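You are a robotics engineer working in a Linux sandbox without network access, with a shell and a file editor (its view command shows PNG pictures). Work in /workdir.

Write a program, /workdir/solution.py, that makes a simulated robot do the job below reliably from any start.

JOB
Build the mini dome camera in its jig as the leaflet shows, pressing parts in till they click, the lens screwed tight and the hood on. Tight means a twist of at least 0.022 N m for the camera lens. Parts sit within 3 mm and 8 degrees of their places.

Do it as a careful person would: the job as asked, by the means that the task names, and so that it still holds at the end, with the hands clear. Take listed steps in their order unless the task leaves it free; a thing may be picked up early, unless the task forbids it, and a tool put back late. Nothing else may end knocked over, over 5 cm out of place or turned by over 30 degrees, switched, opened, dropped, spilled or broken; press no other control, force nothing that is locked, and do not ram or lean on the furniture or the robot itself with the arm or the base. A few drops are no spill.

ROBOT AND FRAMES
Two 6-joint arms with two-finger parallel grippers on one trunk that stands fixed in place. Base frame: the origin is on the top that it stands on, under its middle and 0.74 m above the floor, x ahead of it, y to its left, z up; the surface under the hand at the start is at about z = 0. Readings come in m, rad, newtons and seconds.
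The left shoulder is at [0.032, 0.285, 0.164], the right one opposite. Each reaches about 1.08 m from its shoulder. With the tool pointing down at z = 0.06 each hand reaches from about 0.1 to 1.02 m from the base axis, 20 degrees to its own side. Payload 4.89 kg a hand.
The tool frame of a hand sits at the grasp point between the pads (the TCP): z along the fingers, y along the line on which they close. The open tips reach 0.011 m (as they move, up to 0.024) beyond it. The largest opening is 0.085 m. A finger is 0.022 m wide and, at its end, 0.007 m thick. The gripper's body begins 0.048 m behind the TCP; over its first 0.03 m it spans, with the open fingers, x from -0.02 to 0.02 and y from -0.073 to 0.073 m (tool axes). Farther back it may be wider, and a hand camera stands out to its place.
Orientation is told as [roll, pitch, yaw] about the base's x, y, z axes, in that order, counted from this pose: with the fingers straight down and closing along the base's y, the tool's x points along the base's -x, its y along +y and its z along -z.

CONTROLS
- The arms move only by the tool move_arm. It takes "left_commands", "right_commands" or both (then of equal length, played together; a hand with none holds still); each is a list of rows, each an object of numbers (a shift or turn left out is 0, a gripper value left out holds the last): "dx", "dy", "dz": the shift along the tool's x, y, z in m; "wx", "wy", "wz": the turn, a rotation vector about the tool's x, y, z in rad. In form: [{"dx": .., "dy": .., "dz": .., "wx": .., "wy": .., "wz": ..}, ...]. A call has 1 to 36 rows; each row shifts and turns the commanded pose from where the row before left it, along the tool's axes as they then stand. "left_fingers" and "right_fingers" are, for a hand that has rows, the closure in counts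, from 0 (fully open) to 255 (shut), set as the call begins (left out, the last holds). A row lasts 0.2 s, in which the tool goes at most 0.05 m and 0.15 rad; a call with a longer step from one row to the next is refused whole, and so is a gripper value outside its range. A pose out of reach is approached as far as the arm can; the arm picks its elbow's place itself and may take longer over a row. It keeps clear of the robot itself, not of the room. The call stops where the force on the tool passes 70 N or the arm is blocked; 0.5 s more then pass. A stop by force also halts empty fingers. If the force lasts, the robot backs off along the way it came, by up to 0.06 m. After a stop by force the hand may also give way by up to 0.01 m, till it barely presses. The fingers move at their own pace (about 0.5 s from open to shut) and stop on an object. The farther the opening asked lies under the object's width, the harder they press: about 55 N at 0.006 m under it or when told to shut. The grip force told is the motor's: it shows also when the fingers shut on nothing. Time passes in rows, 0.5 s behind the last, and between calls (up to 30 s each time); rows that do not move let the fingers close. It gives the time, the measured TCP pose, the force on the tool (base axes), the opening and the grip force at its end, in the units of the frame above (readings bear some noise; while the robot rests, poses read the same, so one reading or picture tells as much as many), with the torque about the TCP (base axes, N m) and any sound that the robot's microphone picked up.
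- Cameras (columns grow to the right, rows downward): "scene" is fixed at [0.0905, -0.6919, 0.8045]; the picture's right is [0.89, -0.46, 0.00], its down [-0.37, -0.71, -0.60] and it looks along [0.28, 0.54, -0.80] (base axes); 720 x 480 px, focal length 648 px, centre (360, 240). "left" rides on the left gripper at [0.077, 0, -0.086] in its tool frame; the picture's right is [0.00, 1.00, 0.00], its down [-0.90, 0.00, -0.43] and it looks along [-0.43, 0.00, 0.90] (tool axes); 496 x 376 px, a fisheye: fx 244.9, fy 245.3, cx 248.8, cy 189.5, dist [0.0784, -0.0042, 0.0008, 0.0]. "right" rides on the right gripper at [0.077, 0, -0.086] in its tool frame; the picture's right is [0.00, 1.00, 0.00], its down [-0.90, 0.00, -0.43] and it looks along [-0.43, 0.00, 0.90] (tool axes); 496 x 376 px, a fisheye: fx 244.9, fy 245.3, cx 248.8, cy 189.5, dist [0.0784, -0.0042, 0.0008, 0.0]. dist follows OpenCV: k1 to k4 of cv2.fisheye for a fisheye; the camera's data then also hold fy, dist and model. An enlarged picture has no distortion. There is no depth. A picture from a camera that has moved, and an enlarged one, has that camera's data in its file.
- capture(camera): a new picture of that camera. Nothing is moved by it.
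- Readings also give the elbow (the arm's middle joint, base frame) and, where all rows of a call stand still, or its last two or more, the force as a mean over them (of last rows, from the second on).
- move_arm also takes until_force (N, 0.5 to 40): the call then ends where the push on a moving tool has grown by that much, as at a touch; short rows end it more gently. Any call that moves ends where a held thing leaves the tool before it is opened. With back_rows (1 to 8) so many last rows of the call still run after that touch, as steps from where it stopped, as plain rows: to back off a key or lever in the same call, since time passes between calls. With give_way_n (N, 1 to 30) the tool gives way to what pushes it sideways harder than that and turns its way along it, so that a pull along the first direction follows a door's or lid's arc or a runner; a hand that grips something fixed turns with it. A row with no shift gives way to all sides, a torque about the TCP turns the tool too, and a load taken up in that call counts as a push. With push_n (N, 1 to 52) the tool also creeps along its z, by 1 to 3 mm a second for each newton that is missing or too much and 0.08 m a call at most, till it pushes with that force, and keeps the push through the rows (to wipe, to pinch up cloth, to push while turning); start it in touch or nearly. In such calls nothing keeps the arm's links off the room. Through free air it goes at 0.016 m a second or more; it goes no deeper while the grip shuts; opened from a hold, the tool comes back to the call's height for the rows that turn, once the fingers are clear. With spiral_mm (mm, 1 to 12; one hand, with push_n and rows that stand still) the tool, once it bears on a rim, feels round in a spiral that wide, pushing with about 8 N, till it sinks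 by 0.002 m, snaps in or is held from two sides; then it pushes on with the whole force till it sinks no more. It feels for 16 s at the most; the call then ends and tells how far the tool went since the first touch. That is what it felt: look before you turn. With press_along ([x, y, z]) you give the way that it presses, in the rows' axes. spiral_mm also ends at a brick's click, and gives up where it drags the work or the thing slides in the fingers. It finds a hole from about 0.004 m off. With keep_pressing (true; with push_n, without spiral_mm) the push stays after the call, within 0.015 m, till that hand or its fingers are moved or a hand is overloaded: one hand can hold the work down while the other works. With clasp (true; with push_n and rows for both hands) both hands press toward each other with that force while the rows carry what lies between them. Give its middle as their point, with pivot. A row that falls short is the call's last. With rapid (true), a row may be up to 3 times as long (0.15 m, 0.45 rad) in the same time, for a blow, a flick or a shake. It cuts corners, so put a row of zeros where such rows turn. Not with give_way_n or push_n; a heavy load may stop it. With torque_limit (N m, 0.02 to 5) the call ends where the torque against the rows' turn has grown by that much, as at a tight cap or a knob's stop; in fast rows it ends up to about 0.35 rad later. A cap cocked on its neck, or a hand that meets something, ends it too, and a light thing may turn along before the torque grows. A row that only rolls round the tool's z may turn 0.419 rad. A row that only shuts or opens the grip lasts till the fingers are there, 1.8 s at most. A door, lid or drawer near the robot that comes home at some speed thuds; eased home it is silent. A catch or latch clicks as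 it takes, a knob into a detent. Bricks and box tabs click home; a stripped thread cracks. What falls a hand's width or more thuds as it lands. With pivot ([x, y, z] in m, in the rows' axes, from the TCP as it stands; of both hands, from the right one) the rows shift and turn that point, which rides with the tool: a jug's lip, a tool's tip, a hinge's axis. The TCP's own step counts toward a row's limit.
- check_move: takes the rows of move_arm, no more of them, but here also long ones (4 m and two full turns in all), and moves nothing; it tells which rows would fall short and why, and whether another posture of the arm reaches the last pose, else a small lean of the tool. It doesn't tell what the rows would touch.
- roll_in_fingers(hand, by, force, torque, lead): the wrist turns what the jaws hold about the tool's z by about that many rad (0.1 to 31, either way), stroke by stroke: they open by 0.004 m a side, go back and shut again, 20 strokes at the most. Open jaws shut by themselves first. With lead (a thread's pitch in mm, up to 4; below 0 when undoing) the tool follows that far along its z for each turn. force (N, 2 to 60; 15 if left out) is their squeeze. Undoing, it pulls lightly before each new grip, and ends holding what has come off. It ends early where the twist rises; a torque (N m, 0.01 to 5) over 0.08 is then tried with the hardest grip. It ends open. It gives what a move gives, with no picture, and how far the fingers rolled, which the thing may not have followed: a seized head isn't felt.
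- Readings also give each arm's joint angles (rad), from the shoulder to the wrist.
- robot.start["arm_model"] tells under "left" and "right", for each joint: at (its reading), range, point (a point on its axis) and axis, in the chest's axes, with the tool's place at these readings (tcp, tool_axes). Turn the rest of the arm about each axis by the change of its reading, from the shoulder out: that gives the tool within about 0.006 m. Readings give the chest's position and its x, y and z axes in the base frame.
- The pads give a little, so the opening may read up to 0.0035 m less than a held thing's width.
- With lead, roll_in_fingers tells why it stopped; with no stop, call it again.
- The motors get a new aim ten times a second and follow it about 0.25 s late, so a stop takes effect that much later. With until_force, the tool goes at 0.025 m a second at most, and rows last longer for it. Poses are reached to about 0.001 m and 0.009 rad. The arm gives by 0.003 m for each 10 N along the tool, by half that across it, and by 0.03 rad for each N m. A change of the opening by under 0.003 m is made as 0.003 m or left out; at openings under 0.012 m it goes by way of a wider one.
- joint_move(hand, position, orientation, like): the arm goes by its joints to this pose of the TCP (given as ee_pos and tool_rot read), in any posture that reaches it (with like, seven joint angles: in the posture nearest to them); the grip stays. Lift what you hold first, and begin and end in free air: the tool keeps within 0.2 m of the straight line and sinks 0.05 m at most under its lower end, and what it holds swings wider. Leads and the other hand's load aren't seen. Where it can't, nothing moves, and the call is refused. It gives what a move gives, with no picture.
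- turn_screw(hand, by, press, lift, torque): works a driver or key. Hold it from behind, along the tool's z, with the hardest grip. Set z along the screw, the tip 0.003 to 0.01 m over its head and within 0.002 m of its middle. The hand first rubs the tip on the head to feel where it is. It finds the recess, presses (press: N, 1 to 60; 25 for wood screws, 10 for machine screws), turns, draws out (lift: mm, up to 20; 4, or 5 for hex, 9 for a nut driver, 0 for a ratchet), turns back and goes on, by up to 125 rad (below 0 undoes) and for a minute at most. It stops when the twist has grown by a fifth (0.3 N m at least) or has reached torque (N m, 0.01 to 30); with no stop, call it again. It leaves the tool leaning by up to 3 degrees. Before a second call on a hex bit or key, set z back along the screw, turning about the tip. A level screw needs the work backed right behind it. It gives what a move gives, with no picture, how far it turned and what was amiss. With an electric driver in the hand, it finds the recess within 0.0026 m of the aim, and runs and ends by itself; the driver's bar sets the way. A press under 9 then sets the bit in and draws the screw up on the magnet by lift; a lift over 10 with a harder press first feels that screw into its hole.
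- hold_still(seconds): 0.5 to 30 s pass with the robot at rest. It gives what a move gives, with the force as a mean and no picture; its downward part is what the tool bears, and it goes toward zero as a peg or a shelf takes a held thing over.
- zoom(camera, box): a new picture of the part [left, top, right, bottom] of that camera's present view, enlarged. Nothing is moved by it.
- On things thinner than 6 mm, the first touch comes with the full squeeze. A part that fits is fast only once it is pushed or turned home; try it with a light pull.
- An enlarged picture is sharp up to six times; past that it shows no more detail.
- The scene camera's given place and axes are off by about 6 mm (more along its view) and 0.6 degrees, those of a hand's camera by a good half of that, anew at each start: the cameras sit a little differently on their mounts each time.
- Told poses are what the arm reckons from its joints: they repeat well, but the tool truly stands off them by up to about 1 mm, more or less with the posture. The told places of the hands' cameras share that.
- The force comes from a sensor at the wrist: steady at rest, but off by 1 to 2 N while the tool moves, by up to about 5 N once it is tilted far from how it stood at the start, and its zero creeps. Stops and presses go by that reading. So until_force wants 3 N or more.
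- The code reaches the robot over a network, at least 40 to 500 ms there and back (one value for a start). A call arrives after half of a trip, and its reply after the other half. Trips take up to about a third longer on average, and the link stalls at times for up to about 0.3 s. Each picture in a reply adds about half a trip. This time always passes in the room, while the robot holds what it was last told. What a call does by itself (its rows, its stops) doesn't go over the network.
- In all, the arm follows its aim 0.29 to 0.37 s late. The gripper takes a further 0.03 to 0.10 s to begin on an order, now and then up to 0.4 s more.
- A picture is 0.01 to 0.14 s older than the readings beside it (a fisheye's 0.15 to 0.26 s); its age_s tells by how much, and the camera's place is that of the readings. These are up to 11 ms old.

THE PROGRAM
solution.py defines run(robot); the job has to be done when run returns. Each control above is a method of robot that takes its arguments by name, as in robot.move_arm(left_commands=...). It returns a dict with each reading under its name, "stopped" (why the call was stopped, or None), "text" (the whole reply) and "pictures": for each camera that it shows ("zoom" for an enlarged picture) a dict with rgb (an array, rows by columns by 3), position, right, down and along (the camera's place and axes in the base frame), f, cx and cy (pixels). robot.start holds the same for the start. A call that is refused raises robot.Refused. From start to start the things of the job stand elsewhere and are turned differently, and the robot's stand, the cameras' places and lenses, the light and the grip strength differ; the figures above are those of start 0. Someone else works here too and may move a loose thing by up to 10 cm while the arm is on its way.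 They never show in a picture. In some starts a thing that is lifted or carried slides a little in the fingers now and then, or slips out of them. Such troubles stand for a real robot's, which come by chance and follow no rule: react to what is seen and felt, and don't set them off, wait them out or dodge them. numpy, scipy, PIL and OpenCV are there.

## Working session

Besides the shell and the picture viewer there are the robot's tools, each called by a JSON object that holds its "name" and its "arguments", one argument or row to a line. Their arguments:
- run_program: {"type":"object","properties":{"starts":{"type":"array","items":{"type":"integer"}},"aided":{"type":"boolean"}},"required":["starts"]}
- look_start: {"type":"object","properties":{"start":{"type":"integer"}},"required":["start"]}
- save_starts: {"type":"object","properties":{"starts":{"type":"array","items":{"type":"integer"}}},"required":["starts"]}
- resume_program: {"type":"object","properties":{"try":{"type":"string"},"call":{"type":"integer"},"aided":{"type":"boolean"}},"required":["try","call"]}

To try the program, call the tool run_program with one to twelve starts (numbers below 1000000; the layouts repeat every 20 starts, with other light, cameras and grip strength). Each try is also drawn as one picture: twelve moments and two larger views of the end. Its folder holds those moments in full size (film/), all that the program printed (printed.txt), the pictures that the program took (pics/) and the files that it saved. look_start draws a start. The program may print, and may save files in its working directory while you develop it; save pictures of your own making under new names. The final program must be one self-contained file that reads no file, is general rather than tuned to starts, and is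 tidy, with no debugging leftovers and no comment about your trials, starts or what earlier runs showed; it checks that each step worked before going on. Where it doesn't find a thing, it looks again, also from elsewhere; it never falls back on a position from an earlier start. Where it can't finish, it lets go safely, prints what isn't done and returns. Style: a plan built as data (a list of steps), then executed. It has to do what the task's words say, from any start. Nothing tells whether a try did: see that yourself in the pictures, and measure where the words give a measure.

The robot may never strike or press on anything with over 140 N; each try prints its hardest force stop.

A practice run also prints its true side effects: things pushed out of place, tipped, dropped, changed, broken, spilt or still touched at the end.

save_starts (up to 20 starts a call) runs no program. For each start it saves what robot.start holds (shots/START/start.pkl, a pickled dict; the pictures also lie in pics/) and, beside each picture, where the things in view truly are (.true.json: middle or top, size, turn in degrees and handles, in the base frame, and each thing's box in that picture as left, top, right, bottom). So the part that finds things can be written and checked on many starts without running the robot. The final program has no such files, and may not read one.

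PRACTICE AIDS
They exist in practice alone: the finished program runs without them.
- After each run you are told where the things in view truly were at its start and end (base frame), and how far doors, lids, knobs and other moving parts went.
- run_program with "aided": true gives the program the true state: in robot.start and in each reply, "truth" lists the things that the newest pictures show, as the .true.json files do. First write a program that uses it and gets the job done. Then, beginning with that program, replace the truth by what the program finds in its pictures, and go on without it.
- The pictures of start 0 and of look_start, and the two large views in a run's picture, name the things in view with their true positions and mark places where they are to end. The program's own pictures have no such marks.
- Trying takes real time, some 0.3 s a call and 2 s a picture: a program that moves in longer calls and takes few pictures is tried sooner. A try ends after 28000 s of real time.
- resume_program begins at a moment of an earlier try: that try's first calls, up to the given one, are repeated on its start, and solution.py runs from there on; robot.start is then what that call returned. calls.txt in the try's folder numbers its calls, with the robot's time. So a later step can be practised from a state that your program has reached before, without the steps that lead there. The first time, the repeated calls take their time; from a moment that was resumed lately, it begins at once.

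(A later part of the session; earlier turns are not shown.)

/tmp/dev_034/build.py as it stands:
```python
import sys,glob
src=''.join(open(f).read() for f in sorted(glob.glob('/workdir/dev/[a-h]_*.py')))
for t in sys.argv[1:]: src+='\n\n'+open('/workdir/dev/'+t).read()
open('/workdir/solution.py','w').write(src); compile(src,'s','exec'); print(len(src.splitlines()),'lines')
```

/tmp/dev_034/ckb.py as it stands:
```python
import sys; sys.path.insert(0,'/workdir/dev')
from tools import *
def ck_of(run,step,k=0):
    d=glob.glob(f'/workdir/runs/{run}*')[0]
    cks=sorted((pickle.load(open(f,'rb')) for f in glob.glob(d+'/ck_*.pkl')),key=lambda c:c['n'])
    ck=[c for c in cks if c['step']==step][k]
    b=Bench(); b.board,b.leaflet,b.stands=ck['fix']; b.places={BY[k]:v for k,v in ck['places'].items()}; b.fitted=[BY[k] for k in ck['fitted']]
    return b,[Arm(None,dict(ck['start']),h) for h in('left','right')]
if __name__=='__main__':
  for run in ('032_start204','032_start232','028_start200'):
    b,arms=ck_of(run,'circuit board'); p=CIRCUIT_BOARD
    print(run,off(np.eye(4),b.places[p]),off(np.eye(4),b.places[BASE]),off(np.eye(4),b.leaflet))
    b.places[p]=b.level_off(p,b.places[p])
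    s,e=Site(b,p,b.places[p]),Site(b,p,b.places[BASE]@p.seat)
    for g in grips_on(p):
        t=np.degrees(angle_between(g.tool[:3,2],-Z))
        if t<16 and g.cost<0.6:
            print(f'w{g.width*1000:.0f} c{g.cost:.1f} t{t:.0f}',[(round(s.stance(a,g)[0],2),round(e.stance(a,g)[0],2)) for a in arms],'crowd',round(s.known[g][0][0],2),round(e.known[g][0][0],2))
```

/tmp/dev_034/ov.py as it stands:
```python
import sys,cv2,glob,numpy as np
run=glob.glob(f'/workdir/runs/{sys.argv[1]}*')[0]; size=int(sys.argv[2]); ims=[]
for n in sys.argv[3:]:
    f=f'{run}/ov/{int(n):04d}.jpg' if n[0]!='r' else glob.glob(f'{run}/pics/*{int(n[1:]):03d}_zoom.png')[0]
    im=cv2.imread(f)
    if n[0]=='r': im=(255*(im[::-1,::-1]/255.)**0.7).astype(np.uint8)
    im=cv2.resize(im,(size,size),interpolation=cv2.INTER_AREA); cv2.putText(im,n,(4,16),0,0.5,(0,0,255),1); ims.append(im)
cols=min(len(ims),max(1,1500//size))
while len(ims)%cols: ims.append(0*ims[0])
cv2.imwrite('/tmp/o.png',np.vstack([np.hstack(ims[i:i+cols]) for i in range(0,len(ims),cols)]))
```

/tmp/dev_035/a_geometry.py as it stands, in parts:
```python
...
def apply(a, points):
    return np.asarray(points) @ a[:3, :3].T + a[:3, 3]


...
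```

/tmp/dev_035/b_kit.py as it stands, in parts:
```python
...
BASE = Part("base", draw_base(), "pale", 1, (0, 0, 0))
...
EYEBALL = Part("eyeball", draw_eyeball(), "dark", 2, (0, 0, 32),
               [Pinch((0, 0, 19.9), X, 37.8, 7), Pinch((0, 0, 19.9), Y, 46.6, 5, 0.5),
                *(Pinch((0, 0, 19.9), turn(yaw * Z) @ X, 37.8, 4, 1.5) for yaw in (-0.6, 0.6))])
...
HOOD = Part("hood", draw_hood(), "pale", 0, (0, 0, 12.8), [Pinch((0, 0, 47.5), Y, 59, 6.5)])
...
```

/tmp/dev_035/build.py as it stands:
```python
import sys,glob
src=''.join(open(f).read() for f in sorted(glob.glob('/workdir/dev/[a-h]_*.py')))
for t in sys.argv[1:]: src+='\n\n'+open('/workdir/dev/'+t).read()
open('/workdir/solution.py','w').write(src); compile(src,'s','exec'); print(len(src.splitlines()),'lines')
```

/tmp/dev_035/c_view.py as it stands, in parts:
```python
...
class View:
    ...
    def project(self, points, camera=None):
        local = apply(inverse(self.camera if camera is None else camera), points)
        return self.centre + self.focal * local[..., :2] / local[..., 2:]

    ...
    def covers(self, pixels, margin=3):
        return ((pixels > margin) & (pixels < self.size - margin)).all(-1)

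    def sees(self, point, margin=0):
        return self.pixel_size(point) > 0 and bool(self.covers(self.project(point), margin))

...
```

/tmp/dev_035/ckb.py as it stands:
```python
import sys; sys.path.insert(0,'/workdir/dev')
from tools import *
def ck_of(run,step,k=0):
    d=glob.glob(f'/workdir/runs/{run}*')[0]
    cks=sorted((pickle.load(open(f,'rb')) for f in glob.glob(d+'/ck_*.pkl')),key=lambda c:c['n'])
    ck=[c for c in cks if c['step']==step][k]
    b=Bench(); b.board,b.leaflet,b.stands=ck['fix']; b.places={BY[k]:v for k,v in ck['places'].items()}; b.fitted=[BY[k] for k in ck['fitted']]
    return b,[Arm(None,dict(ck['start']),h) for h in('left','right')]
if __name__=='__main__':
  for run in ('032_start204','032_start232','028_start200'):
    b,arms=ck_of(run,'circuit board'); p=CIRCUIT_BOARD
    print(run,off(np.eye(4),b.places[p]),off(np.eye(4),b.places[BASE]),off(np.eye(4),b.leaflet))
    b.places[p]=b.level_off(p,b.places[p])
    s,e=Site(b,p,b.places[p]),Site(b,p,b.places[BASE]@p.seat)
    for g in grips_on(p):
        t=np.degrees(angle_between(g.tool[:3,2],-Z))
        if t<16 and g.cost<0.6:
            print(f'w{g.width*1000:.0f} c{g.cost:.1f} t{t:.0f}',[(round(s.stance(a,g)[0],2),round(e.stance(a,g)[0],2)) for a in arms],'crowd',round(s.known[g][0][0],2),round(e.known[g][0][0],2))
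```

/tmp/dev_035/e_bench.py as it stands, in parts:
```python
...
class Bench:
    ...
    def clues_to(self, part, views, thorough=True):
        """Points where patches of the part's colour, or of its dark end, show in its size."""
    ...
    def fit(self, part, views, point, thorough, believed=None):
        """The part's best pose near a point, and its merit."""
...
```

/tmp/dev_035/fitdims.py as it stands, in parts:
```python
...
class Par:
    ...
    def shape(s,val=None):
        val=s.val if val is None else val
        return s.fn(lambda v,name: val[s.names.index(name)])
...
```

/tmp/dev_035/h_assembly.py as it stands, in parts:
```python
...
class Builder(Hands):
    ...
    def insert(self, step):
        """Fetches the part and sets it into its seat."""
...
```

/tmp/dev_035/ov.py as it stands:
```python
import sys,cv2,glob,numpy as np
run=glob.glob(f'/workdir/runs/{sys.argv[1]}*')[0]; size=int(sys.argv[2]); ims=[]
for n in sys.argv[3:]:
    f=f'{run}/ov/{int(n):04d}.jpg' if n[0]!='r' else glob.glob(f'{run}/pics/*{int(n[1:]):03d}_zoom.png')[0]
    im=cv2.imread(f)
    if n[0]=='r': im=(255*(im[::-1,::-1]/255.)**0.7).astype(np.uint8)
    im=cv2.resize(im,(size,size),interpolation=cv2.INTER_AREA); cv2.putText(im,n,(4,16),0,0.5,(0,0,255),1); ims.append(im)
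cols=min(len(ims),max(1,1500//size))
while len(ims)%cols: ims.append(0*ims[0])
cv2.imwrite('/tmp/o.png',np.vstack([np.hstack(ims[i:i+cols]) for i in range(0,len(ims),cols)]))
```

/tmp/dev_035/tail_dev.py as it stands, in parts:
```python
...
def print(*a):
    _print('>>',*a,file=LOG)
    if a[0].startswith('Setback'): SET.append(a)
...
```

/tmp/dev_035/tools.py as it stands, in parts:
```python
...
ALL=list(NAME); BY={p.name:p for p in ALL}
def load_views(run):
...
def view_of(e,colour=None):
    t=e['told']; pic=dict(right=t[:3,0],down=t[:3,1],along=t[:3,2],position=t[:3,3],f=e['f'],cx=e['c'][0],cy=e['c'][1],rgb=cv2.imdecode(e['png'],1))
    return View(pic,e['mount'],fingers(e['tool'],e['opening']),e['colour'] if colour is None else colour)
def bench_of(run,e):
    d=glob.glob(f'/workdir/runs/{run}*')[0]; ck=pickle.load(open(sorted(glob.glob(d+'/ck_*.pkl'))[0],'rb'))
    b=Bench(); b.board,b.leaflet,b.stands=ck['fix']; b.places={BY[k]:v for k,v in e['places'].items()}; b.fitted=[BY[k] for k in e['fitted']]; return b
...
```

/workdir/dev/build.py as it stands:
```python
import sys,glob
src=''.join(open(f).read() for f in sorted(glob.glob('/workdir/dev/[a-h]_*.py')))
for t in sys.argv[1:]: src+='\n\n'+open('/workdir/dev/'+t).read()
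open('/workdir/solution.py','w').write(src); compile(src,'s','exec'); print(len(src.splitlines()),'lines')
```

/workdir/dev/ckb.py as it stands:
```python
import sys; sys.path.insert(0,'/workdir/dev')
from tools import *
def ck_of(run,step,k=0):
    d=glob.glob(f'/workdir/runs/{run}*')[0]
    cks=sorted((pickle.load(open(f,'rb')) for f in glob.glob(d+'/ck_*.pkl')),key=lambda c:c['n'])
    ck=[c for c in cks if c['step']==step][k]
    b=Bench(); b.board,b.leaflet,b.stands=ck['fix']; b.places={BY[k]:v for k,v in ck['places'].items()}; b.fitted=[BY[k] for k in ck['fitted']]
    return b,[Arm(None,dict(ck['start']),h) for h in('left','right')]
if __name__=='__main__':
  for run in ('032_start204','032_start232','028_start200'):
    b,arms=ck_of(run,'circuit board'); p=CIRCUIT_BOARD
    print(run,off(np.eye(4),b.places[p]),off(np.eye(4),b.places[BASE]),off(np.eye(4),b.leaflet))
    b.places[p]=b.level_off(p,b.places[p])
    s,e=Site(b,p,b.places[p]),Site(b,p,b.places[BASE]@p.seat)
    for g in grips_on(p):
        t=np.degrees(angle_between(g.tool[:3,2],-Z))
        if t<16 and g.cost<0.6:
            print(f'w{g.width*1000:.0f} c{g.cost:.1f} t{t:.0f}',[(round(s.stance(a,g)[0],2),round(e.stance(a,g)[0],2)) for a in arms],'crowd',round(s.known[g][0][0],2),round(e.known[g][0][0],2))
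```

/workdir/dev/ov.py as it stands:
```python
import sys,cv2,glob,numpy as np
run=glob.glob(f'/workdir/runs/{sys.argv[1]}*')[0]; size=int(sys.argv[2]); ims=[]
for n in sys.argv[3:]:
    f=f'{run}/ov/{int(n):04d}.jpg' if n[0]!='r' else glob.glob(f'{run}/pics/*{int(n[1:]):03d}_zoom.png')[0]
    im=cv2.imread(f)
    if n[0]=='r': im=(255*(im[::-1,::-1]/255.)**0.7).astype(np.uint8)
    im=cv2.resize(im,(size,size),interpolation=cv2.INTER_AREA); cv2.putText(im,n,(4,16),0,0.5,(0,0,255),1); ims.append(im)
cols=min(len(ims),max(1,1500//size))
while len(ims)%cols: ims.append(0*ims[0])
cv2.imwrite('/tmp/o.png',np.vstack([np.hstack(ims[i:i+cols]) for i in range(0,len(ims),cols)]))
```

{"name": "run_program", "arguments": {
  "starts": [301,302,303,309,313,316,317],
  "aided": true
}}

```text
start 301: the program ran to its end; ended at 2732 s after 1274 calls; force stops 0; side effects: none; picture: runs/037_start301/film.png
truly, at the start (base frame, m): sealing ring middle [0.37, 0.265, 0.018], turned -90.0 degrees; infrared lamp ring middle [0.35, -0.2, 0.021], turned -90.0 degrees; dome liner middle [0.426, -0.344, 0.022], turned 57.0 degrees; round circuit board middle [0.407, 0.095, 0.021], turned 7.0 degrees; power module middle [0.463, 0.239, 0.009], turned 3.0 degrees; speaker middle [0.295, -0.176, 0.015], turned 162.0 degrees; microphone middle [0.295, 0.177, 0.012], turned -137.0 degrees; pan ring middle [0.434, -0.255, 0.024], turned 179.0 degrees; camera eyeball middle [0.264, -0.287, 0.022], turned 36.0 degrees; image sensor middle [0.377, -0.142, 0.017], turned 90.0 degrees; camera lens middle [0.438, -0.099, 0.016], turned 81.0 degrees; mini dome hood middle [0.39, -0.02, 0.047], turned -90.0 degrees; dome leaflet middle [0.57, -0.02, 0.133], turned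 -90.0 degrees; dome kit board middle [0.305, -0.02, 0.011], turned -90.0 degrees; mini dome base middle [0.252, -0.02, 0.024], turned -90.0 degrees
truly, at the end (base frame, m): sealing ring middle [0.244, -0.019, 0.02], turned -104.0 degrees; infrared lamp ring middle [0.245, -0.019, 0.072], turned 171.0 degrees; dome liner middle [0.245, -0.012, 0.066], turned 112.0 degrees; round circuit board middle [0.245, -0.019, 0.029], turned -98.0 degrees; power module middle [0.24, -0.053, 0.032], turned -98.0 degrees; speaker middle [0.249, 0.013, 0.03], turned 148.0 degrees; microphone middle [0.271, 0.001, 0.031], turned -173.0 degrees; pan ring middle [0.245, -0.019, 0.05], turned 82.0 degrees; camera eyeball middle [0.245, -0.019, 0.055], turned 83.0 degrees; image sensor middle [0.245, -0.019, 0.072], turned -8.0 degrees; camera lens middle [0.245, -0.019, 0.082], turned 72.0 degrees; mini dome hood middle [0.39, -0.02, 0.047], turned -90.0 degrees
Setback: the circuit board slipped out of the fingers. Setback: the power module slipped out of the fingers. Setback: the image sensor slipped out of the fingers. Setback: the liner slipped out of the fingers. Setback: the liner is nowhere to be seen. Setback: the liner is nowhere to be seen. Setback: the liner is nowhere to be seen. Setback: the liner is nowhere to be seen. Setback: the liner is nowhere to be seen. Setback: the liner is nowhere to be seen. Setback: the liner is nowhere to be seen. Not done: liner, hood fitted 10

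start 302: the program ran to its end; ended at 710 s after 233 calls; force stops 0; side effects: none; picture: runs/037_start302/film.png
truly, at the start (base frame, m): sealing ring middle [0.42, 0.212, 0.027], turned -90.0 degrees; infrared lamp ring middle [0.4, -0.25, 0.021], turned -90.0 degrees; dome liner middle [0.322, -0.388, 0.022], turned 75.0 degrees; round circuit board middle [0.409, 0.129, 0.023], turned -169.0 degrees; power module middle [0.387, 0.304, 0.003], turned -11.0 degrees; speaker middle [0.52, 0.218, 0.007], turned 123.0 degrees; microphone middle [0.296, 0.191, 0.012], turned -29.0 degrees; pan ring middle [0.444, -0.417, 0.024], turned -172.0 degrees; camera eyeball middle [0.334, -0.253, 0.022], turned -153.0 degrees; image sensor middle [0.482, -0.144, 0.017], turned 178.0 degrees; camera lens middle [0.438, -0.16, 0.016], turned 62.0 degrees; mini dome hood middle [0.44, -0.07, 0.047], turned -90.0 degrees; dome leaflet middle [0.62, -0.073, 0.133], turned -90.0 degrees; dome kit board middle [0.355, -0.07, 0.011], turned -90.0 degrees; mini dome base middle [0.302, -0.07, 0.024], turned -90.0 degrees; teal t-shirt middle [0.371, 0.614, 0.046], its own corners (two of the hem, then the upper outer ends) [[0.414, 0.712, 0.002], [0.395, 0.68, 0.001], [0.331, 0.71, 0.031], [0.346, 0.71, 0.004]], the middle of its top edge [0.35, 0.555, 0.079], 12% lying open
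truly, at the end (base frame, m): sealing ring middle [0.295, -0.069, 0.02], turned -96.0 degrees; infrared lamp ring middle [0.4, -0.25, 0.021], turned -90.0 degrees; dome liner middle [0.322, -0.388, 0.022], turned 75.0 degrees; round circuit board middle [0.295, -0.069, 0.029], turned -91.0 degrees; power module middle [0.387, 0.304, 0.003], turned -11.0 degrees; speaker middle [0.52, 0.218, 0.007], turned 123.0 degrees; microphone middle [0.294, -0.09, 0.028], turned 96.0 degrees; pan ring middle [0.444, -0.417, 0.024], turned -172.0 degrees; camera eyeball middle [0.334, -0.253, 0.022], turned -153.0 degrees; image sensor middle [0.482, -0.144, 0.017], turned 178.0 degrees; camera lens middle [0.438, -0.16, 0.016], turned 62.0 degrees; mini dome hood middle [0.412, -0.025, 0.047], turned -90.0 degrees
Setback: the microphone slipped out of the fingers. Setback: no grip on the microphone is free. Setback: no grip on the microphone is free. Setback: no grip on the microphone is free. Setback: no grip on the microphone is free. Setback: no grip on the microphone is free. Setback: no grip on the microphone is free. Setback: no grip on the microphone is free. Not done: microphone, speaker, power module, pan ring, eyeball, image sensor, lamp ring, lens, liner, hood fitted 2

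start 303: the program ran to its end; ended at 2127 s after 962 calls; force stops 0; side effects: none; picture: runs/037_start303/film.png
truly, at the start (base frame, m): sealing ring middle [0.37, 0.163, 0.028], turned -90.0 degrees; infrared lamp ring middle [0.35, -0.3, 0.021], turned -90.0 degrees; dome liner middle [0.293, -0.424, 0.022], turned 116.0 degrees; round circuit board middle [0.388, 0.081, 0.023], turned -157.0 degrees; power module middle [0.253, -0.023, 0.011], turned 106.0 degrees; speaker middle [0.25, 0.105, 0.015], turned -121.0 degrees; microphone middle [0.262, 0.011, 0.012], turned 73.0 degrees; pan ring middle [0.275, -0.246, 0.024], turned -116.0 degrees; camera eyeball middle [0.402, -0.417, 0.022], turned -31.0 degrees; image sensor middle [0.444, -0.197, 0.017], turned -67.0 degrees; camera lens middle [0.402, -0.249, 0.016], turned 37.0 degrees; mini dome hood middle [0.39, -0.12, 0.047], turned -90.0 degrees; dome leaflet middle [0.57, -0.12, 0.133], turned -90.0 degrees; dome kit board middle [0.305, -0.12, 0.011], turned -90.0 degrees; mini dome base middle [0.252, -0.12, 0.024], turned -90.0 degrees
truly, at the end (base frame, m): sealing ring middle [0.246, -0.119, 0.02], turned -163.0 degrees; infrared lamp ring middle [0.246, -0.119, 0.072], turned -95.0 degrees; dome liner middle [0.246, -0.118, 0.054], turned 153.0 degrees; round circuit board middle [0.246, -0.119, 0.029], turned -91.0 degrees; pan ring middle [0.246, -0.119, 0.05], turned -95.0 degrees; camera eyeball middle [0.246, -0.119, 0.055], turned 85.0 degrees; image sensor middle [0.246, -0.119, 0.072], turned -94.0 degrees; camera lens middle [0.246, -0.119, 0.082], turned 98.0 degrees; mini dome hood middle [0.246, -0.119, 0.06], turned -95.0 degrees
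Setback: the sealing ring slipped out of the fingers. Setback: the speaker slipped out of the fingers. Setback: the eyeball slipped out of the fingers. Setback: the lens slipped out of the fingers. Setback: the left arm didn't get through. Setback: the left arm didn't get through. fitted 12

start 309: the program ran to its end; ended at 2956 s after 943 calls; force stops 0; side effects: none; picture: runs/037_start309/film.png
truly, at the start (base frame, m): sealing ring middle [0.42, 0.265, 0.018], turned -90.0 degrees; infrared lamp ring middle [0.4, -0.2, 0.021], turned -90.0 degrees; dome liner middle [0.469, -0.267, 0.022], turned -173.0 degrees; round circuit board middle [0.42, 0.13, 0.025], turned -70.0 degrees; power module middle [0.493, 0.229, 0.011], turned 137.0 degrees; speaker middle [0.303, 0.323, 0.015], turned 125.0 degrees; microphone middle [0.323, 0.116, 0.012], turned -177.0 degrees; pan ring middle [0.345, -0.131, 0.024], turned -80.0 degrees; camera eyeball middle [0.451, -0.352, 0.022], turned 97.0 degrees; image sensor middle [0.4, -0.13, 0.017], turned -78.0 degrees; camera lens middle [0.441, -0.123, 0.016], turned -166.0 degrees; mini dome hood middle [0.44, -0.02, 0.047], turned -90.0 degrees; dome leaflet middle [0.623, -0.086, 0.133], turned -89.0 degrees; dome kit board middle [0.355, -0.02, 0.011], turned -90.0 degrees; mini dome base middle [0.302, -0.02, 0.024], turned -90.0 degrees
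truly, at the end (base frame, m): sealing ring middle [0.295, -0.02, 0.02], turned -133.0 degrees; infrared lamp ring middle [0.4, -0.2, 0.021], turned -90.0 degrees; dome liner middle [0.469, -0.267, 0.022], turned -173.0 degrees; round circuit board middle [0.295, -0.02, 0.029], turned -90.0 degrees; power module middle [0.295, -0.054, 0.032], turned 91.0 degrees; speaker middle [0.295, 0.013, 0.03], turned -44.0 degrees; microphone middle [0.319, 0.004, 0.031], turned -164.0 degrees; pan ring middle [0.295, -0.02, 0.05], turned -89.0 degrees; camera eyeball middle [0.15, 0.185, 0.014], turned 72.0 degrees; image sensor middle [0.4, -0.13, 0.017], turned -78.0 degrees; camera lens middle [0.441, -0.123, 0.016], turned -167.0 degrees; mini dome hood middle [0.44, -0.02, 0.047], turned -90.0 degrees
Setback: the sealing ring slipped out of the fingers. Setback: the circuit board slipped out of the fingers. Setback: the speaker slipped out of the fingers. Setback: the eyeball slipped out of the fingers. Setback: the eyeball is nowhere to be seen. Setback: the eyeball is nowhere to be seen. Setback: the eyeball is nowhere to be seen. Setback: the eyeball is nowhere to be seen. Setback: the eyeball is nowhere to be seen. Setback: the eyeball is nowhere to be seen. Setback: the eyeball is nowhere to be seen. Not done: eyeball, image sensor, lamp ring, lens, liner, hood fitted 6

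start 313: the program ran to its end; ended at 1890 s after 851 calls; force stops 0; side effects: none; picture: runs/037_start313/film.png
truly, at the start (base frame, m): sealing ring middle [0.37, 0.265, 0.018], turned -90.0 degrees; infrared lamp ring middle [0.35, -0.2, 0.021], turned -90.0 degrees; dome liner middle [0.404, -0.361, 0.022], turned -20.0 degrees; round circuit board middle [0.37, 0.13, 0.025], turned -70.0 degrees; power module middle [0.274, 0.141, 0.011], turned -129.0 degrees; speaker middle [0.213, 0.066, 0.015], turned 9.0 degrees; microphone middle [0.277, -0.107, 0.012], turned 151.0 degrees; pan ring middle [0.224, -0.201, 0.024], turned -177.0 degrees; camera eyeball middle [0.283, -0.326, 0.022], turned 128.0 degrees; image sensor middle [0.346, -0.163, 0.017], turned 87.0 degrees; camera lens middle [0.444, -0.17, 0.016], turned 13.0 degrees; mini dome hood middle [0.38, -0.049, 0.047], turned 89.0 degrees; dome leaflet middle [0.572, -0.045, 0.133], turned -91.0 degrees; dome kit board middle [0.305, -0.02, 0.011], turned -90.0 degrees
truly, at the end (base frame, m): sealing ring middle [0.245, -0.02, 0.02], turned -95.0 degrees; infrared lamp ring middle [0.246, -0.02, 0.072], turned -91.0 degrees; dome liner middle [0.245, -0.02, 0.054], turned -132.0 degrees; round circuit board middle [0.245, -0.02, 0.029], turned -89.0 degrees; power module middle [0.246, -0.054, 0.032], turned -89.0 degrees; speaker middle [0.244, 0.013, 0.03], turned 9.0 degrees; microphone middle [0.268, 0.004, 0.031], turned -173.0 degrees; pan ring middle [0.245, -0.02, 0.05], turned 86.0 degrees; camera eyeball middle [0.245, -0.02, 0.055], turned -94.0 degrees; image sensor middle [0.245, -0.02, 0.072], turned -4.0 degrees; camera lens middle [0.245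, -0.02, 0.082], turned 6.0 degrees; mini dome hood middle [0.245, -0.02, 0.06], turned 84.0 degrees
Setback: the circuit board slipped out of the fingers. Setback: the power module slipped out of the fingers. Setback: the image sensor slipped out of the fingers. Setback: the liner slipped out of the fingers. fitted 12

start 316: the program ran to its end; ended at 2360 s after 1014 calls; force stops 0; side effects: none; picture: runs/037_start316/film.png
truly, at the start (base frame, m): sealing ring middle [0.42, 0.312, 0.028], turned -91.0 degrees; infrared lamp ring middle [0.4, -0.15, 0.021], turned -90.0 degrees; dome liner middle [0.305, -0.095, 0.022], turned -42.0 degrees; round circuit board middle [0.429, 0.233, 0.023], turned 50.0 degrees; power module middle [0.373, 0.397, 0.008], turned 90.0 degrees; speaker middle [0.311, 0.352, 0.015], turned -70.0 degrees; microphone middle [0.309, 0.296, 0.012], turned 159.0 degrees; pan ring middle [0.36, -0.336, 0.022], turned 175.0 degrees; camera eyeball middle [0.526, -0.261, 0.015], turned -68.0 degrees; image sensor middle [0.476, -0.065, 0.017], turned 101.0 degrees; camera lens middle [0.483, -0.097, 0.016], turned -179.0 degrees; mini dome hood middle [0.44, 0.03, 0.047], turned -90.0 degrees; dome leaflet middle [0.62, 0.03, 0.133], turned -90.0 degrees; teal t-shirt middle [0.371, 0.714, 0.046], its own corners (two of the hem, then the upper outer ends) [[0.414, 0.812, 0.002], [0.395, 0.78, 0.001], [0.331, 0.81, 0.031], [0.346, 0.81, 0.004]], the middle of its top edge [0.35, 0.655, 0.079], 12% lying open; dome kit board middle [0.355, 0.03, 0.011], turned -90.0 degrees; mini dome base middle [0.302, 0.03, 0.024], turned -90.0 degrees
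truly, at the end (base frame, m): sealing ring middle [0.295, 0.03, 0.02], turned -96.0 degrees; infrared lamp ring middle [0.295, 0.03, 0.072], turned -118.0 degrees; dome liner middle [0.295, 0.029, 0.054], turned 119.0 degrees; round circuit board middle [0.295, 0.03, 0.029], turned -90.0 degrees; power module middle [0.295, -0.004, 0.032], turned 91.0 degrees; speaker middle [0.295, 0.063, 0.03], turned -72.0 degrees; microphone middle [0.318, 0.053, 0.031], turned 135.0 degrees; pan ring middle [0.295, 0.03, 0.05], turned -89.0 degrees; camera eyeball middle [0.295, 0.03, 0.055], turned -90.0 degrees; image sensor middle [0.295, 0.03, 0.072], turned -180.0 degrees; camera lens middle [0.295, 0.03, 0.082], turned 101.0 degrees; mini dome hood middle [0.295, 0.03, 0.06], turned -97.0 degrees
Setback: the circuit board slipped out of the fingers. Setback: the fingers didn't get round the microphone. Setback: the power module slipped out of the fingers. Setback: the power module slipped out of the fingers. Setback: the image sensor slipped out of the fingers. Setback: the liner slipped out of the fingers. Setback: the hood slipped out of the fingers. fitted 12

start 317: the program ran to its end; ended at 1782 s after 930 calls; force stops 0; side effects: none; picture: runs/037_start317/film.png
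truly, at the start (base frame, m): sealing ring middle [0.42, 0.215, 0.018], turned -90.0 degrees; infrared lamp ring middle [0.4, -0.25, 0.021], turned -90.0 degrees; dome liner middle [0.401, -0.423, 0.022], turned 125.0 degrees; round circuit board middle [0.42, 0.08, 0.025], turned -70.0 degrees; power module middle [0.323, -0.241, 0.011], turned 9.0 degrees; speaker middle [0.327, 0.017, 0.015], turned -170.0 degrees; microphone middle [0.325, 0.221, 0.012], turned 12.0 degrees; pan ring middle [0.229, -0.337, 0.024], turned 119.0 degrees; camera eyeball middle [0.351, -0.324, 0.022], turned 54.0 degrees; image sensor middle [0.456, -0.193, 0.017], turned 165.0 degrees; camera lens middle [0.491, -0.261, 0.016], turned 2.0 degrees; mini dome hood middle [0.44, -0.07, 0.047], turned -90.0 degrees; dome leaflet middle [0.62, -0.07, 0.133], turned -90.0 degrees; teal t-shirt middle [0.371, 0.614, 0.046], its own corners (two of the hem, then the upper outer ends) [[0.414, 0.712, 0.002], [0.395, 0.68, 0.001], [0.331, 0.71, 0.031], [0.346, 0.71, 0.004]], the middle of its top edge [0.35, 0.555, 0.079], 12% lying open; dome kit board middle [0.355, -0.07, 0.011], turned -90.0 degrees; mini dome base middle [0.302, -0.07, 0.024], turned -90.0 degrees
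truly, at the end (base frame, m): sealing ring middle [0.295, -0.07, 0.02], turned -140.0 degrees; infrared lamp ring middle [0.296, -0.07, 0.072], turned 5.0 degrees; dome liner middle [0.295, -0.07, 0.054], turned 161.0 degrees; round circuit board middle [0.296, -0.07, 0.029], turned -89.0 degrees; power module middle [0.296, -0.104, 0.032], turned -89.0 degrees; speaker middle [0.295, -0.037, 0.03], turned -170.0 degrees; microphone middle [0.319, -0.046, 0.031], turned -85.0 degrees; pan ring middle [0.296, -0.07, 0.05], turned 91.0 degrees; camera eyeball middle [0.296, -0.07, 0.055], turned 91.0 degrees; image sensor middle [0.295, -0.07, 0.072], turned -180.0 degrees; camera lens middle [0.295, -0.07, 0.082], turned -5.0 degrees; mini dome hood middle [0.296, -0.07, 0.06], turned -136.0 degrees
Setback: the microphone slipped out of the fingers. Setback: the pan ring slipped out of the fingers. Setback: the fingers didn't get round the pan ring. Setback: the lamp ring slipped out of the fingers. Setback: the hood slipped out of the fingers. fitted 12
```

```bash
cd /workdir/dev; export OMP_NUM_THREADS=1 OPENBLAS_NUM_THREADS=1; python3 build.py; cd ..; grep -n -v '^  #' runs/037_start309/log.txt | awk '/DROP eyeball/{f=1} f' | head -40 | cut -c1-170; grep -n 'look' runs/037_start309/log.txt | awk -F'#' '{print $2}' | awk '$1>500 && $1<620{printf "%s%s ",$1,substr($3,1,1)}'
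```

```text
1875 lines
497:DROP eyeball
500:>> Setback: the eyeball slipped out of the fingers.
501:CHECKPOINT eyeball 365
502:INSERT eyeball
503:SEARCH eyeball
509:IDENTIFY eyeball
515:   fit eyeball ([300.4, -226.5, 17.7], [0.64, -0.51, 0.58]) 0.12 truth ([150.0, 185.0, 14.0], 72.0, 180)
516:   fit liner ([317.6, -228.3, 28.1], [-0.02, 1.0, -0.08]) 0.03 truth ([469.0, -267.0, 22.0], -173.0, 0)
517:IDENTIFY eyeball
523:   fit eyeball ([421.5, 141.0, 23.7], [-0.03, 0.04, -1.0]) 0.12 truth ([150.0, 185.0, 14.0], 72.0, 180)
524:   fit liner ([421.9, 135.1, 29.2], [0.07, 0.16, 0.99]) 0.08 truth ([469.0, -267.0, 22.0], -173.0, 0)
525:IDENTIFY eyeball
531:   fit eyeball ([308.1, -233.5, 18.0], [-0.37, 0.78, 0.5]) 0.14 truth ([150.0, 185.0, 14.0], 72.0, 180)
532:   fit liner ([303.8, -234.3, 46.7], [-0.88, -0.48, -0.03]) 0.11 truth ([469.0, -267.0, 22.0], -173.0, 0)
533:IDENTIFY eyeball
539:   fit eyeball ([310.9, 109.9, 18.6], [0.0, -0.84, 0.54]) 0.14 truth ([150.0, 185.0, 14.0], 72.0, 180)
540:   fit liner ([310.8, 87.8, 40.1], [0.99, -0.02, -0.12]) 0.09 truth ([469.0, -267.0, 22.0], -173.0, 0)
541:SEARCH eyeball
564:IDENTIFY eyeball
569:   fit eyeball ([287.0, -55.7, 30.1], [0.12, 0.76, 0.64]) 0.16 truth ([150.0, 185.0, 14.0], 72.0, 180)
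570:   fit liner ([289.0, -52.4, 45.9], [0.27, 0.96, 0.02]) 0.15 truth ([469.0, -267.0, 22.0], -173.0, 0)
571:IDENTIFY eyeball
576:   fit eyeball ([468.2, -261.4, 36.3], [-0.12, 0.78, 0.61]) 0.28 truth ([150.0, 185.0, 14.0], 72.0, 180)
577:   fit liner ([468.9, -266.6, 21.6], [0.0, 0.0, 1.0]) 0.77 truth ([469.0, -267.0, 22.0], -173.0, 0)
578:IDENTIFY eyeball
583:   fit eyeball ([300.5, -232.3, 20.1], [0.78, 0.4, 0.48]) 0.15 truth ([150.0, 185.0, 14.0], 72.0, 180)
584:   fit liner ([295.5, -241.9, 30.8], [0.05, 0.02, 1.0]) 0.08 truth ([469.0, -267.0, 22.0], -173.0, 0)
585:IDENTIFY eyeball
591:   fit eyeball ([406.4, 136.8, 32.3], [0.63, -0.73, 0.27]) 0.14 truth ([150.0, 185.0, 14.0], 72.0, 180)
592:   fit liner ([420.0, 132.0, 29.1], [0.0, 0.05, 1.0]) 0.1 truth ([469.0, -267.0, 22.0], -173.0, 0)
593:IDENTIFY eyeball
599:   fit eyeball ([465.4, -278.4, 35.3], [-0.05, 0.81, 0.58]) 0.17 truth ([150.0, 185.0, 14.0], 72.0, 180)
600:   fit liner ([468.9, -266.7, 21.9], [-0.0, 0.0, 1.0]) 0.74 truth ([469.0, -267.0, 22.0], -173.0, 0)
601:>> Setback: the eyeball is nowhere to be seen.
602:CHECKPOINT eyeball 434
603:INSERT eyeball
604:SEARCH eyeball
625:IDENTIFY eyeball
630:   fit eyeball ([401.5, -206.6, 25.1], [-0.75, 0.51, 0.43]) 0.14 truth ([150.0, 185.0, 14.0], 72.0, 180)
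631:   fit liner ([400.5, -205.6, 47.2], [0.96, 0.28, -0.05]) 0.13 truth ([469.0, -267.0, 22.0], -173.0, 0)
502l 505r 507r 509r 511r 513r 515r 518l 519l 521l 522l 524l 525l 527l 528l 531r 532r 534r 535r 537r 538r 541l 543l 546r 548r 551l 553l 556r 558r 560r 562r 565l 566l 568l 569l 571l 572l 575r 576r 578r 579r 581r 582r 584r 586r 588r 590r 593l 595l 598r 600r 602r 604r 607l 608l 610l 611l 614r 615r 617r 618r 
```

View /workdir/runs/037_start309/film.png

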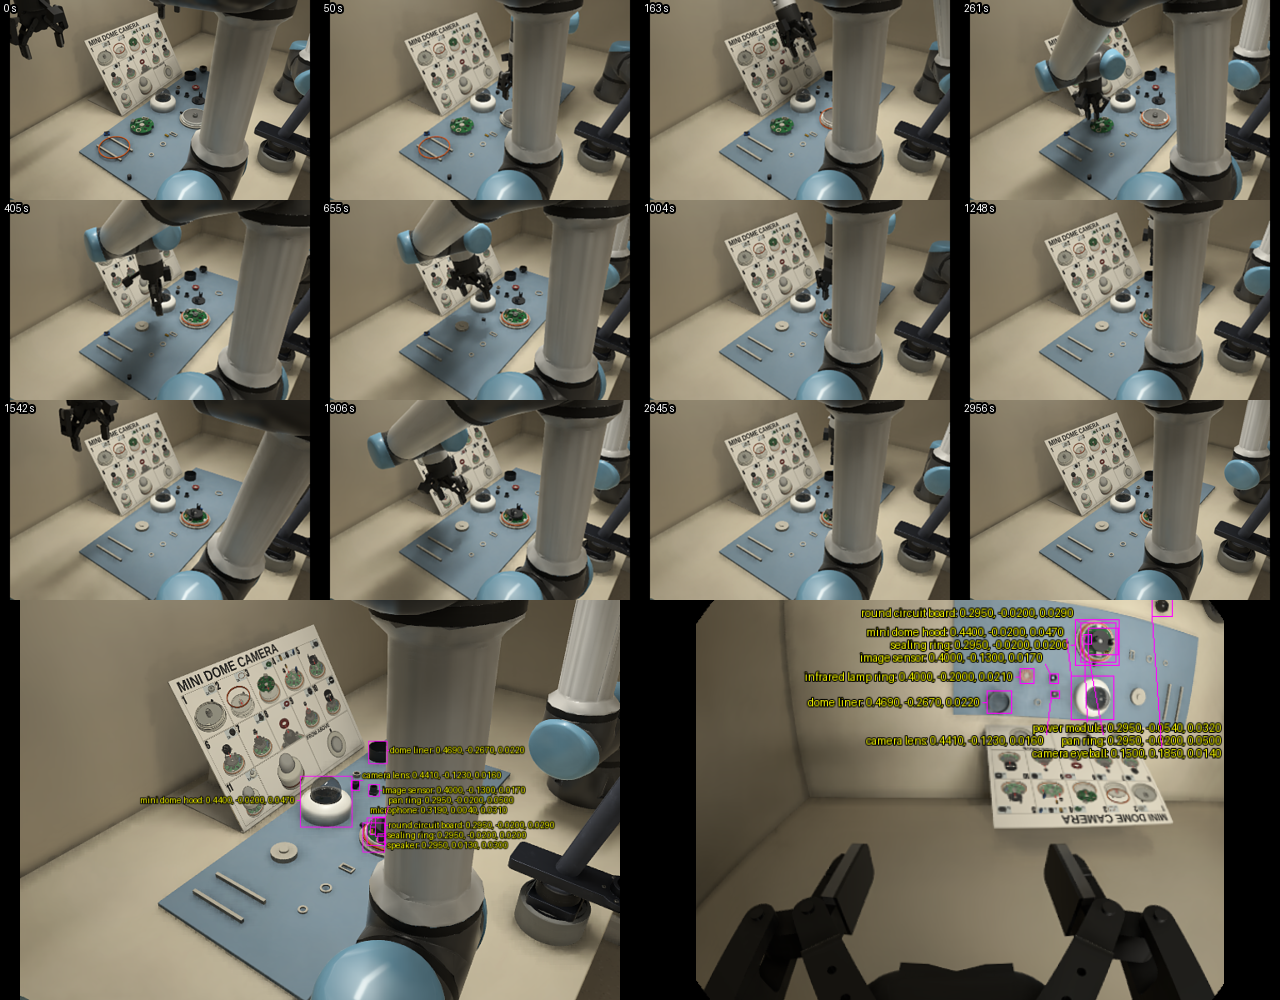

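```bash
cd /workdir/dev; export OMP_NUM_THREADS=1 OPENBLAS_NUM_THREADS=1; grep -n 'def ' tools.py | cut -c1-150; cat > /tmp/t2.py <<'E'
import sys; sys.path.insert(0,'/workdir/dev')
from ckb import *
es=load_views('037_start309'); es=list(es.values()) if isinstance(es,dict) else es
P=np.array([.15,.185,.014]); ims=[]
for e in es:
    if 365<e['n']<560:
        v=view_of(e)
        if v.sees(P,-20):
            b=bench_of('037_start309',e); b.lifted={EYEBALL}
            cl=b.clues_to(EYEBALL,[v]); r=b.fit(EYEBALL,[v],P,True)
            print(e['n'],e['side'],e['tool'][:3,3].round(2),v.project(P).round(),v.size,'clues',[round(float(np.linalg.norm(c-P)),3) for c in cl],'fit',r[0] is not None and r[0][:3,2].round(2),round(r[1],2))
            ims.append(cv2.resize(v.rgb,(400,400))[::-1,::-1,::-1])
cv2.imwrite('/tmp/o.png',np.hstack(ims[:3]))
E
python3 /tmp/t2.py 2>&1 | cut -c1-200 | head -20
```

```text
5:def overlay(view,bodies,scale=1,gamma=0.7,count=260,crop=None):
17:def fingers(tool,opening):
19:def prep(s):
25:def run_pics(run):
31:def load_views(run):
40:def view_of(e,colour=None):
43:def bench_of(run,e):
46:def off(a,b):
Traceback (most recent call last):
  File "/tmp/t2.py", line 13, in <module>
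    cv2.imwrite('/tmp/o.png',np.hstack(ims[:3]))
                             ~~~~~~~~~^^^^^^^^^
ValueError: need at least one array to concatenate
```

View /tmp/o.png

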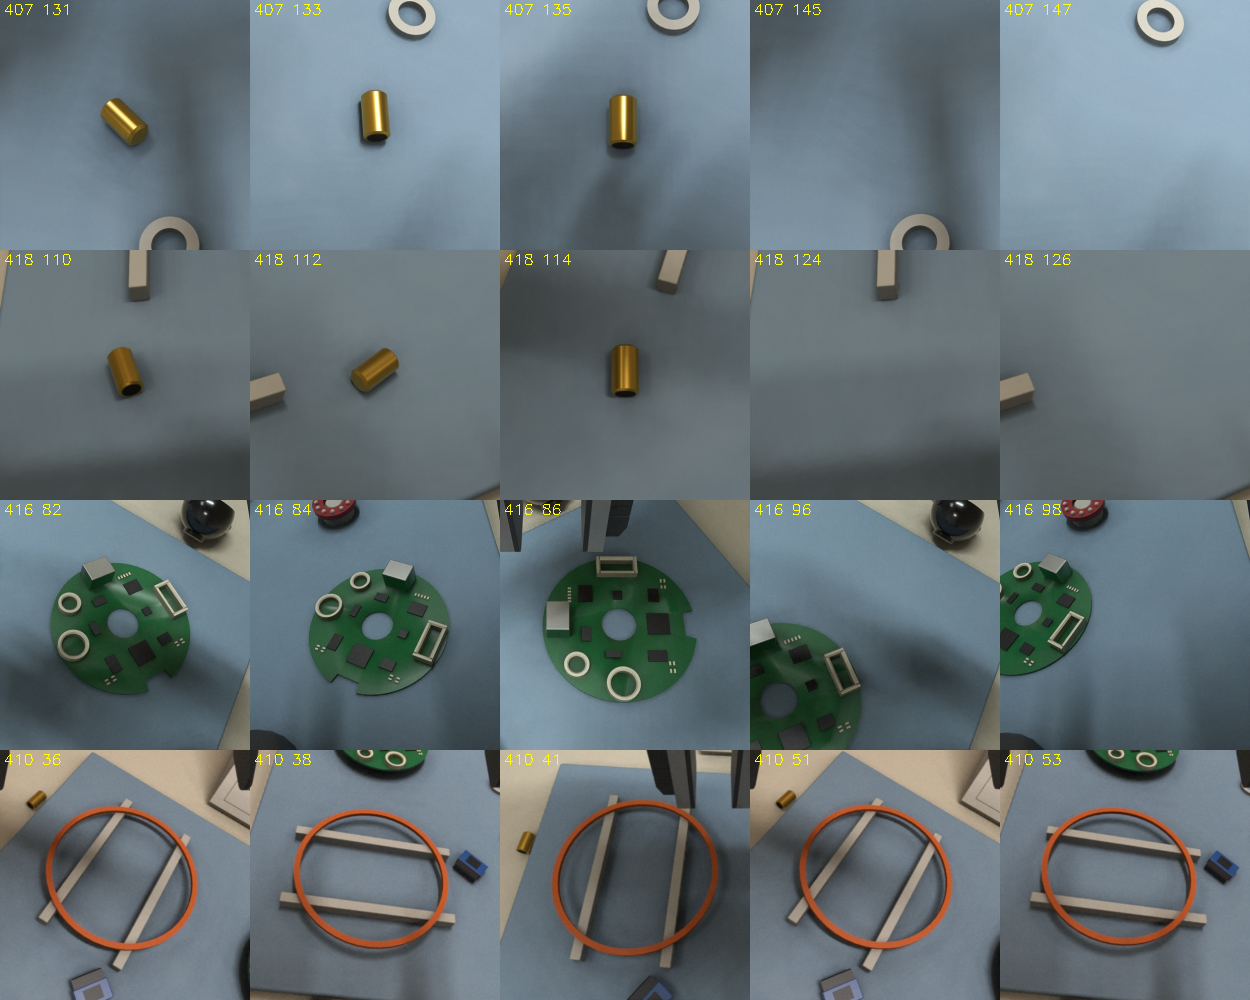

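```bash
cd /workdir/dev; export OMP_NUM_THREADS=1 OPENBLAS_NUM_THREADS=1; cat > /tmp/t3.py <<'E'
import sys; sys.path.insert(0,'/workdir/dev')
from ckb import *
es=load_views('037_start309'); es=list(es.values()) if isinstance(es,dict) else es
xs=np.arange(0.8,-0.01,-0.04); ys=np.arange(0.8,-0.81,-0.02)
G=np.stack(np.meshgrid(xs,ys,[0.01],indexing='ij'),-1)[:,:,0]
cov=np.zeros(G.shape[:2],int)
for e in es:
    if abs(e['tool'][2,3]-.36)<.003 and e['n']<640:
        k={42:1,46:2,57:4}.get(int(round(e['tool'][0,3]*100)),0)
        v=view_of(e); cov|=k*v.covers(v.project(G),20)
for x,r in zip(xs,cov): print(f'{x:5.2f}',''.join(str(c) if c else '.' for c in r))
E
python3 /tmp/t3.py; cd ..; grep -v '^  #' runs/037_start301/log.txt | awk '/DROP liner/{f=1} f' | head -14 | cut -c1-170;  grep -v '^  #' runs/037_start302/log.txt | awk '/DROP mic/{f=1} f' | head -14 | cut -c1-170; grep -B3 "didn't get through" runs/037_start303/log.txt | cut -c1-260
```

```text
 0.80 .................................................................................
 0.76 .................................................................................
 0.72 ......444444444444444444444444444444444444444444444444444444444444444444444......
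 0.68 ......444444444444444444444444444444444444444444444444444444444444444444444......
 0.64 ......444444444444444444444444444444444444444444444444444444444444444444444......
 0.60 222222266666666666666666666666666666666666666666666666666666666666666666666222222
 0.56 .22222666666666777777777777777777777777777777777777777777777777777557777666222222
 0.52 .22222666666666677777777777777777777777777777777777777777777777777557777666222222
 0.48 222222666666666677777777777777777777777777777777777777777777777777777776666222222
 0.44 222222666666666777777777777777777777777777777777777777777777777777777777662222222
 0.40 222222266666666777777777777777777777777777777777777777777777777777757777662222222
 0.36 .22222266666666777777777777777777777777777777777777777777777777333113777662222222
 0.32 .22222222222222233333333333333333333333333333333333333333333333333113332222222222
 0.28 .22222222222222233333333333333333333333333333333333333333333333333113332222222222
 0.24 ................1111111111111111111111111111111111111111111111111111111..........
 0.20 .................................................................................
 0.16 .................................................................................
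 0.12 .................................................................................
 0.08 .................................................................................
 0.04 .................................................................................
-0.00 .................................................................................
DROP liner
>> Setback: the liner slipped out of the fingers.
CHECKPOINT liner 805
INSERT liner
SEARCH liner
IDENTIFY liner
   fit liner ([350.4, 136.8, 50.1], [0.99, 0.16, 0.05]) 0.11 truth ([245.0, -12.0, 66.0], 112.0, 27)
SEARCH liner
IDENTIFY liner
   fit liner ([370.3, 131.5, 29.0], [0.01, 0.06, 1.0]) 0.1 truth ([245.0, -12.0, 66.0], 112.0, 27)
IDENTIFY liner
   fit liner ([398.8, -58.8, 37.8], [-0.28, 0.96, 0.02]) 0.15 truth ([245.0, -12.0, 66.0], 112.0, 27)
IDENTIFY liner
   fit liner ([509.8, -231.6, 42.1], [-0.12, 0.99, 0.08]) 0.29 truth ([245.0, -12.0, 66.0], 112.0, 27)
DROP microphone
>> Setback: the microphone slipped out of the fingers.
CHECKPOINT microphone 164
INSERT microphone
SEARCH microphone
IDENTIFY microphone
   fit microphone ([299.5, -92.0, 27.8], [-0.99, 0.16, 0.01]) 0.77 truth ([299.0, -92.0, 28.0], 81.0, 90)
DRAG
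SEARCH microphone
IDENTIFY microphone
   fit microphone ([298.2, -92.2, 28.0], [-0.99, 0.16, 0.01]) 0.72 truth ([298.0, -92.0, 28.0], 80.0, 90)
>> Setback: no grip on the microphone is free.
CHECKPOINT microphone 184
INSERT microphone
TAKE lens left w11 c1.8 tilt30
  #566 1387s move r 23  p[499.3, -358.5, 600.9] F[0.3, 0.6, -0.4] Tz0.02 w85.2 g0 
  #567 1393s move l 27 fingers=199 p[131.5, -133.6, 138.7] F[0.2, 0.2, 0.8] Tz0.02 w18.7 g0 
>> Setback: the left arm didn't get through.
--
TAKE lens left w11 c1.8 tilt30
  #573 1417s move r 23  p[500.0, -359.2, 599.6] F[0.0, 1.0, -0.7] Tz0.01 w85.2 g0 
  #574 1422s move l 27 fingers=199 p[95.2, -44.0, 184.1] F[-0.4, -1.9, -2.2] Tz0.11 w18.7 g0 
>> Setback: the left arm didn't get through.
```

```bash
cd /workdir/dev; export OMP_NUM_THREADS=1 OPENBLAS_NUM_THREADS=1; cat > /tmp/t4.py <<'E'
import sys; sys.path.insert(0,'/workdir/dev')
from ckb import *
for run in ('037_start301','037_start313','037_start317','034_start255','033_start245'):
    es=load_views(run); es=list(es.values()) if isinstance(es,dict) else es
    out=[]
    for a,c in zip(es,es[1:]):
        if a['held'] or c['held'] or a['fitted']!=c['fitted'] or len(a['fitted'])<7 or c['n']-a['n']>3 or np.linalg.norm(np.array(a['point'])-c['point'])>1e-6: continue
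        b=bench_of(run,a)
        if np.linalg.norm((np.array(a['point'])-b.places[BASE][:3,3])[:2])>.05 or a['tool'][2,3]>.26: continue
        vs=[view_of(a),view_of(c)]
        p=ALL[len(b.fitted)]
        if p is HOOD: continue
        pt=apply(b.places[BASE]@p.seat,p.shape.middle); b.places.pop(p,None)
        r=b.fit(p,vs,pt,True); s=f"{a['n']} absent {p.name} {r[1]:.2f}"
        q=b.fitted.pop(); b.places.pop(q); r=b.fit(q,vs,apply(b.places[BASE]@q.seat,q.shape.middle),True,b.places[BASE]@q.seat)
        out.append(s+f' / present {q.name} {r[1]:.2f}')
    print(run,out[:6])
E
timeout 550 python3 /tmp/t4.py 2>&1 | cut -c1-500
```

```text
037_start301 ['475 absent lens 0.42 / present lamp ring 0.78', '501 absent liner 0.28 / present lens 0.71', '956 absent liner 0.73 / present lens 0.46', '1060 absent liner 0.73 / present lens 0.46', '1166 absent liner 0.74 / present lens 0.45', '1266 absent liner 0.74 / present lens 0.47']
037_start313 ['431 absent lens 0.39 / present lamp ring 0.75', '458 absent liner 0.29 / present lens 0.66']
037_start317 ['487 absent lens 0.39 / present lamp ring 0.65', '514 absent liner 0.27 / present lens 0.62']
034_start255 ['356 absent lens 0.40 / present lamp ring 0.77', '381 absent liner 0.26 / present lens 0.70']
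033_start245 ['383 absent lens 0.40 / present lamp ring 0.81', '412 absent liner 0.24 / present lens 0.66']
```

```bash
cd /workdir; awk '/^DRAG/{n++; if(n<=2)c=7} c&&c--' runs/037_start302/log.txt | cut -c1-200; grep look runs/037_start302/log.txt | tail -22 | awk '{printf "%s ",$1}'; python3 dev/ov.py 037_start302 400 170 172 >/dev/null 2>&1 || echo fail
```

```text
DRAG
  #173 438s move r 17 fingers=255 p[299.0, -91.1, 70.6] F[1.0, -0.5, 0.1] Tz-0.01 w0.0 g40 
  #174 440s move r 7 until_force=4 p[299.4, -90.5, 55.3] F[0.7, 0.3, 0.5] Tz-0.03 w0.0 g39 || stopped in row 7 (right hand): touch
  #175 442s move r 9 until_force=12 p[290.5, -87.1, 56.7] F[0.8, -1.6, 2.5] Tz-0.02 w0.0 g39 || stopped in row 6 (right hand): touch
  #176 443s move r 4  p[290.8, -88.0, 95.0] F[1.0, 0.2, -0.6] Tz-0.05 w0.0 g40 
SEARCH microphone
  #177 446s move r 11 fingers=0 p[230.0, -90.9, 299.7] F[1.4, -0.2, -0.3] Tz0.0 w85.1 g0 
DRAG
  #189 498s move r 20 fingers=255 p[297.4, -91.8, 71.0] F[0.5, 0.1, -0.1] Tz-0.02 w0.0 g36 
  #190 500s move r 7 until_force=4 p[297.8, -91.2, 55.2] F[0.3, -0.3, 0.2] Tz-0.02 w0.0 g39 || stopped in row 7 (right hand): touch
  #191 503s move r 9 until_force=12 p[274.4, -81.6, 54.6] F[1.8, -0.1, -0.9] Tz-0.03 w0.0 g37 
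  #192 504s move r 4  p[274.3, -81.8, 94.6] F[1.1, -0.5, -0.5] Tz-0.02 w0.0 g36 
SEARCH microphone
  #193 507s move r 10 fingers=0 p[229.3, -91.7, 299.9] F[1.3, 0.0, -0.5] Tz-0.01 w85.1 g0 
#182 #184 #186 #188 #194 #196 #198 #200 #202 #204 #210 #212 #214 #216 #218 #220 #222 #224 #226 #228 #230 #232 
```

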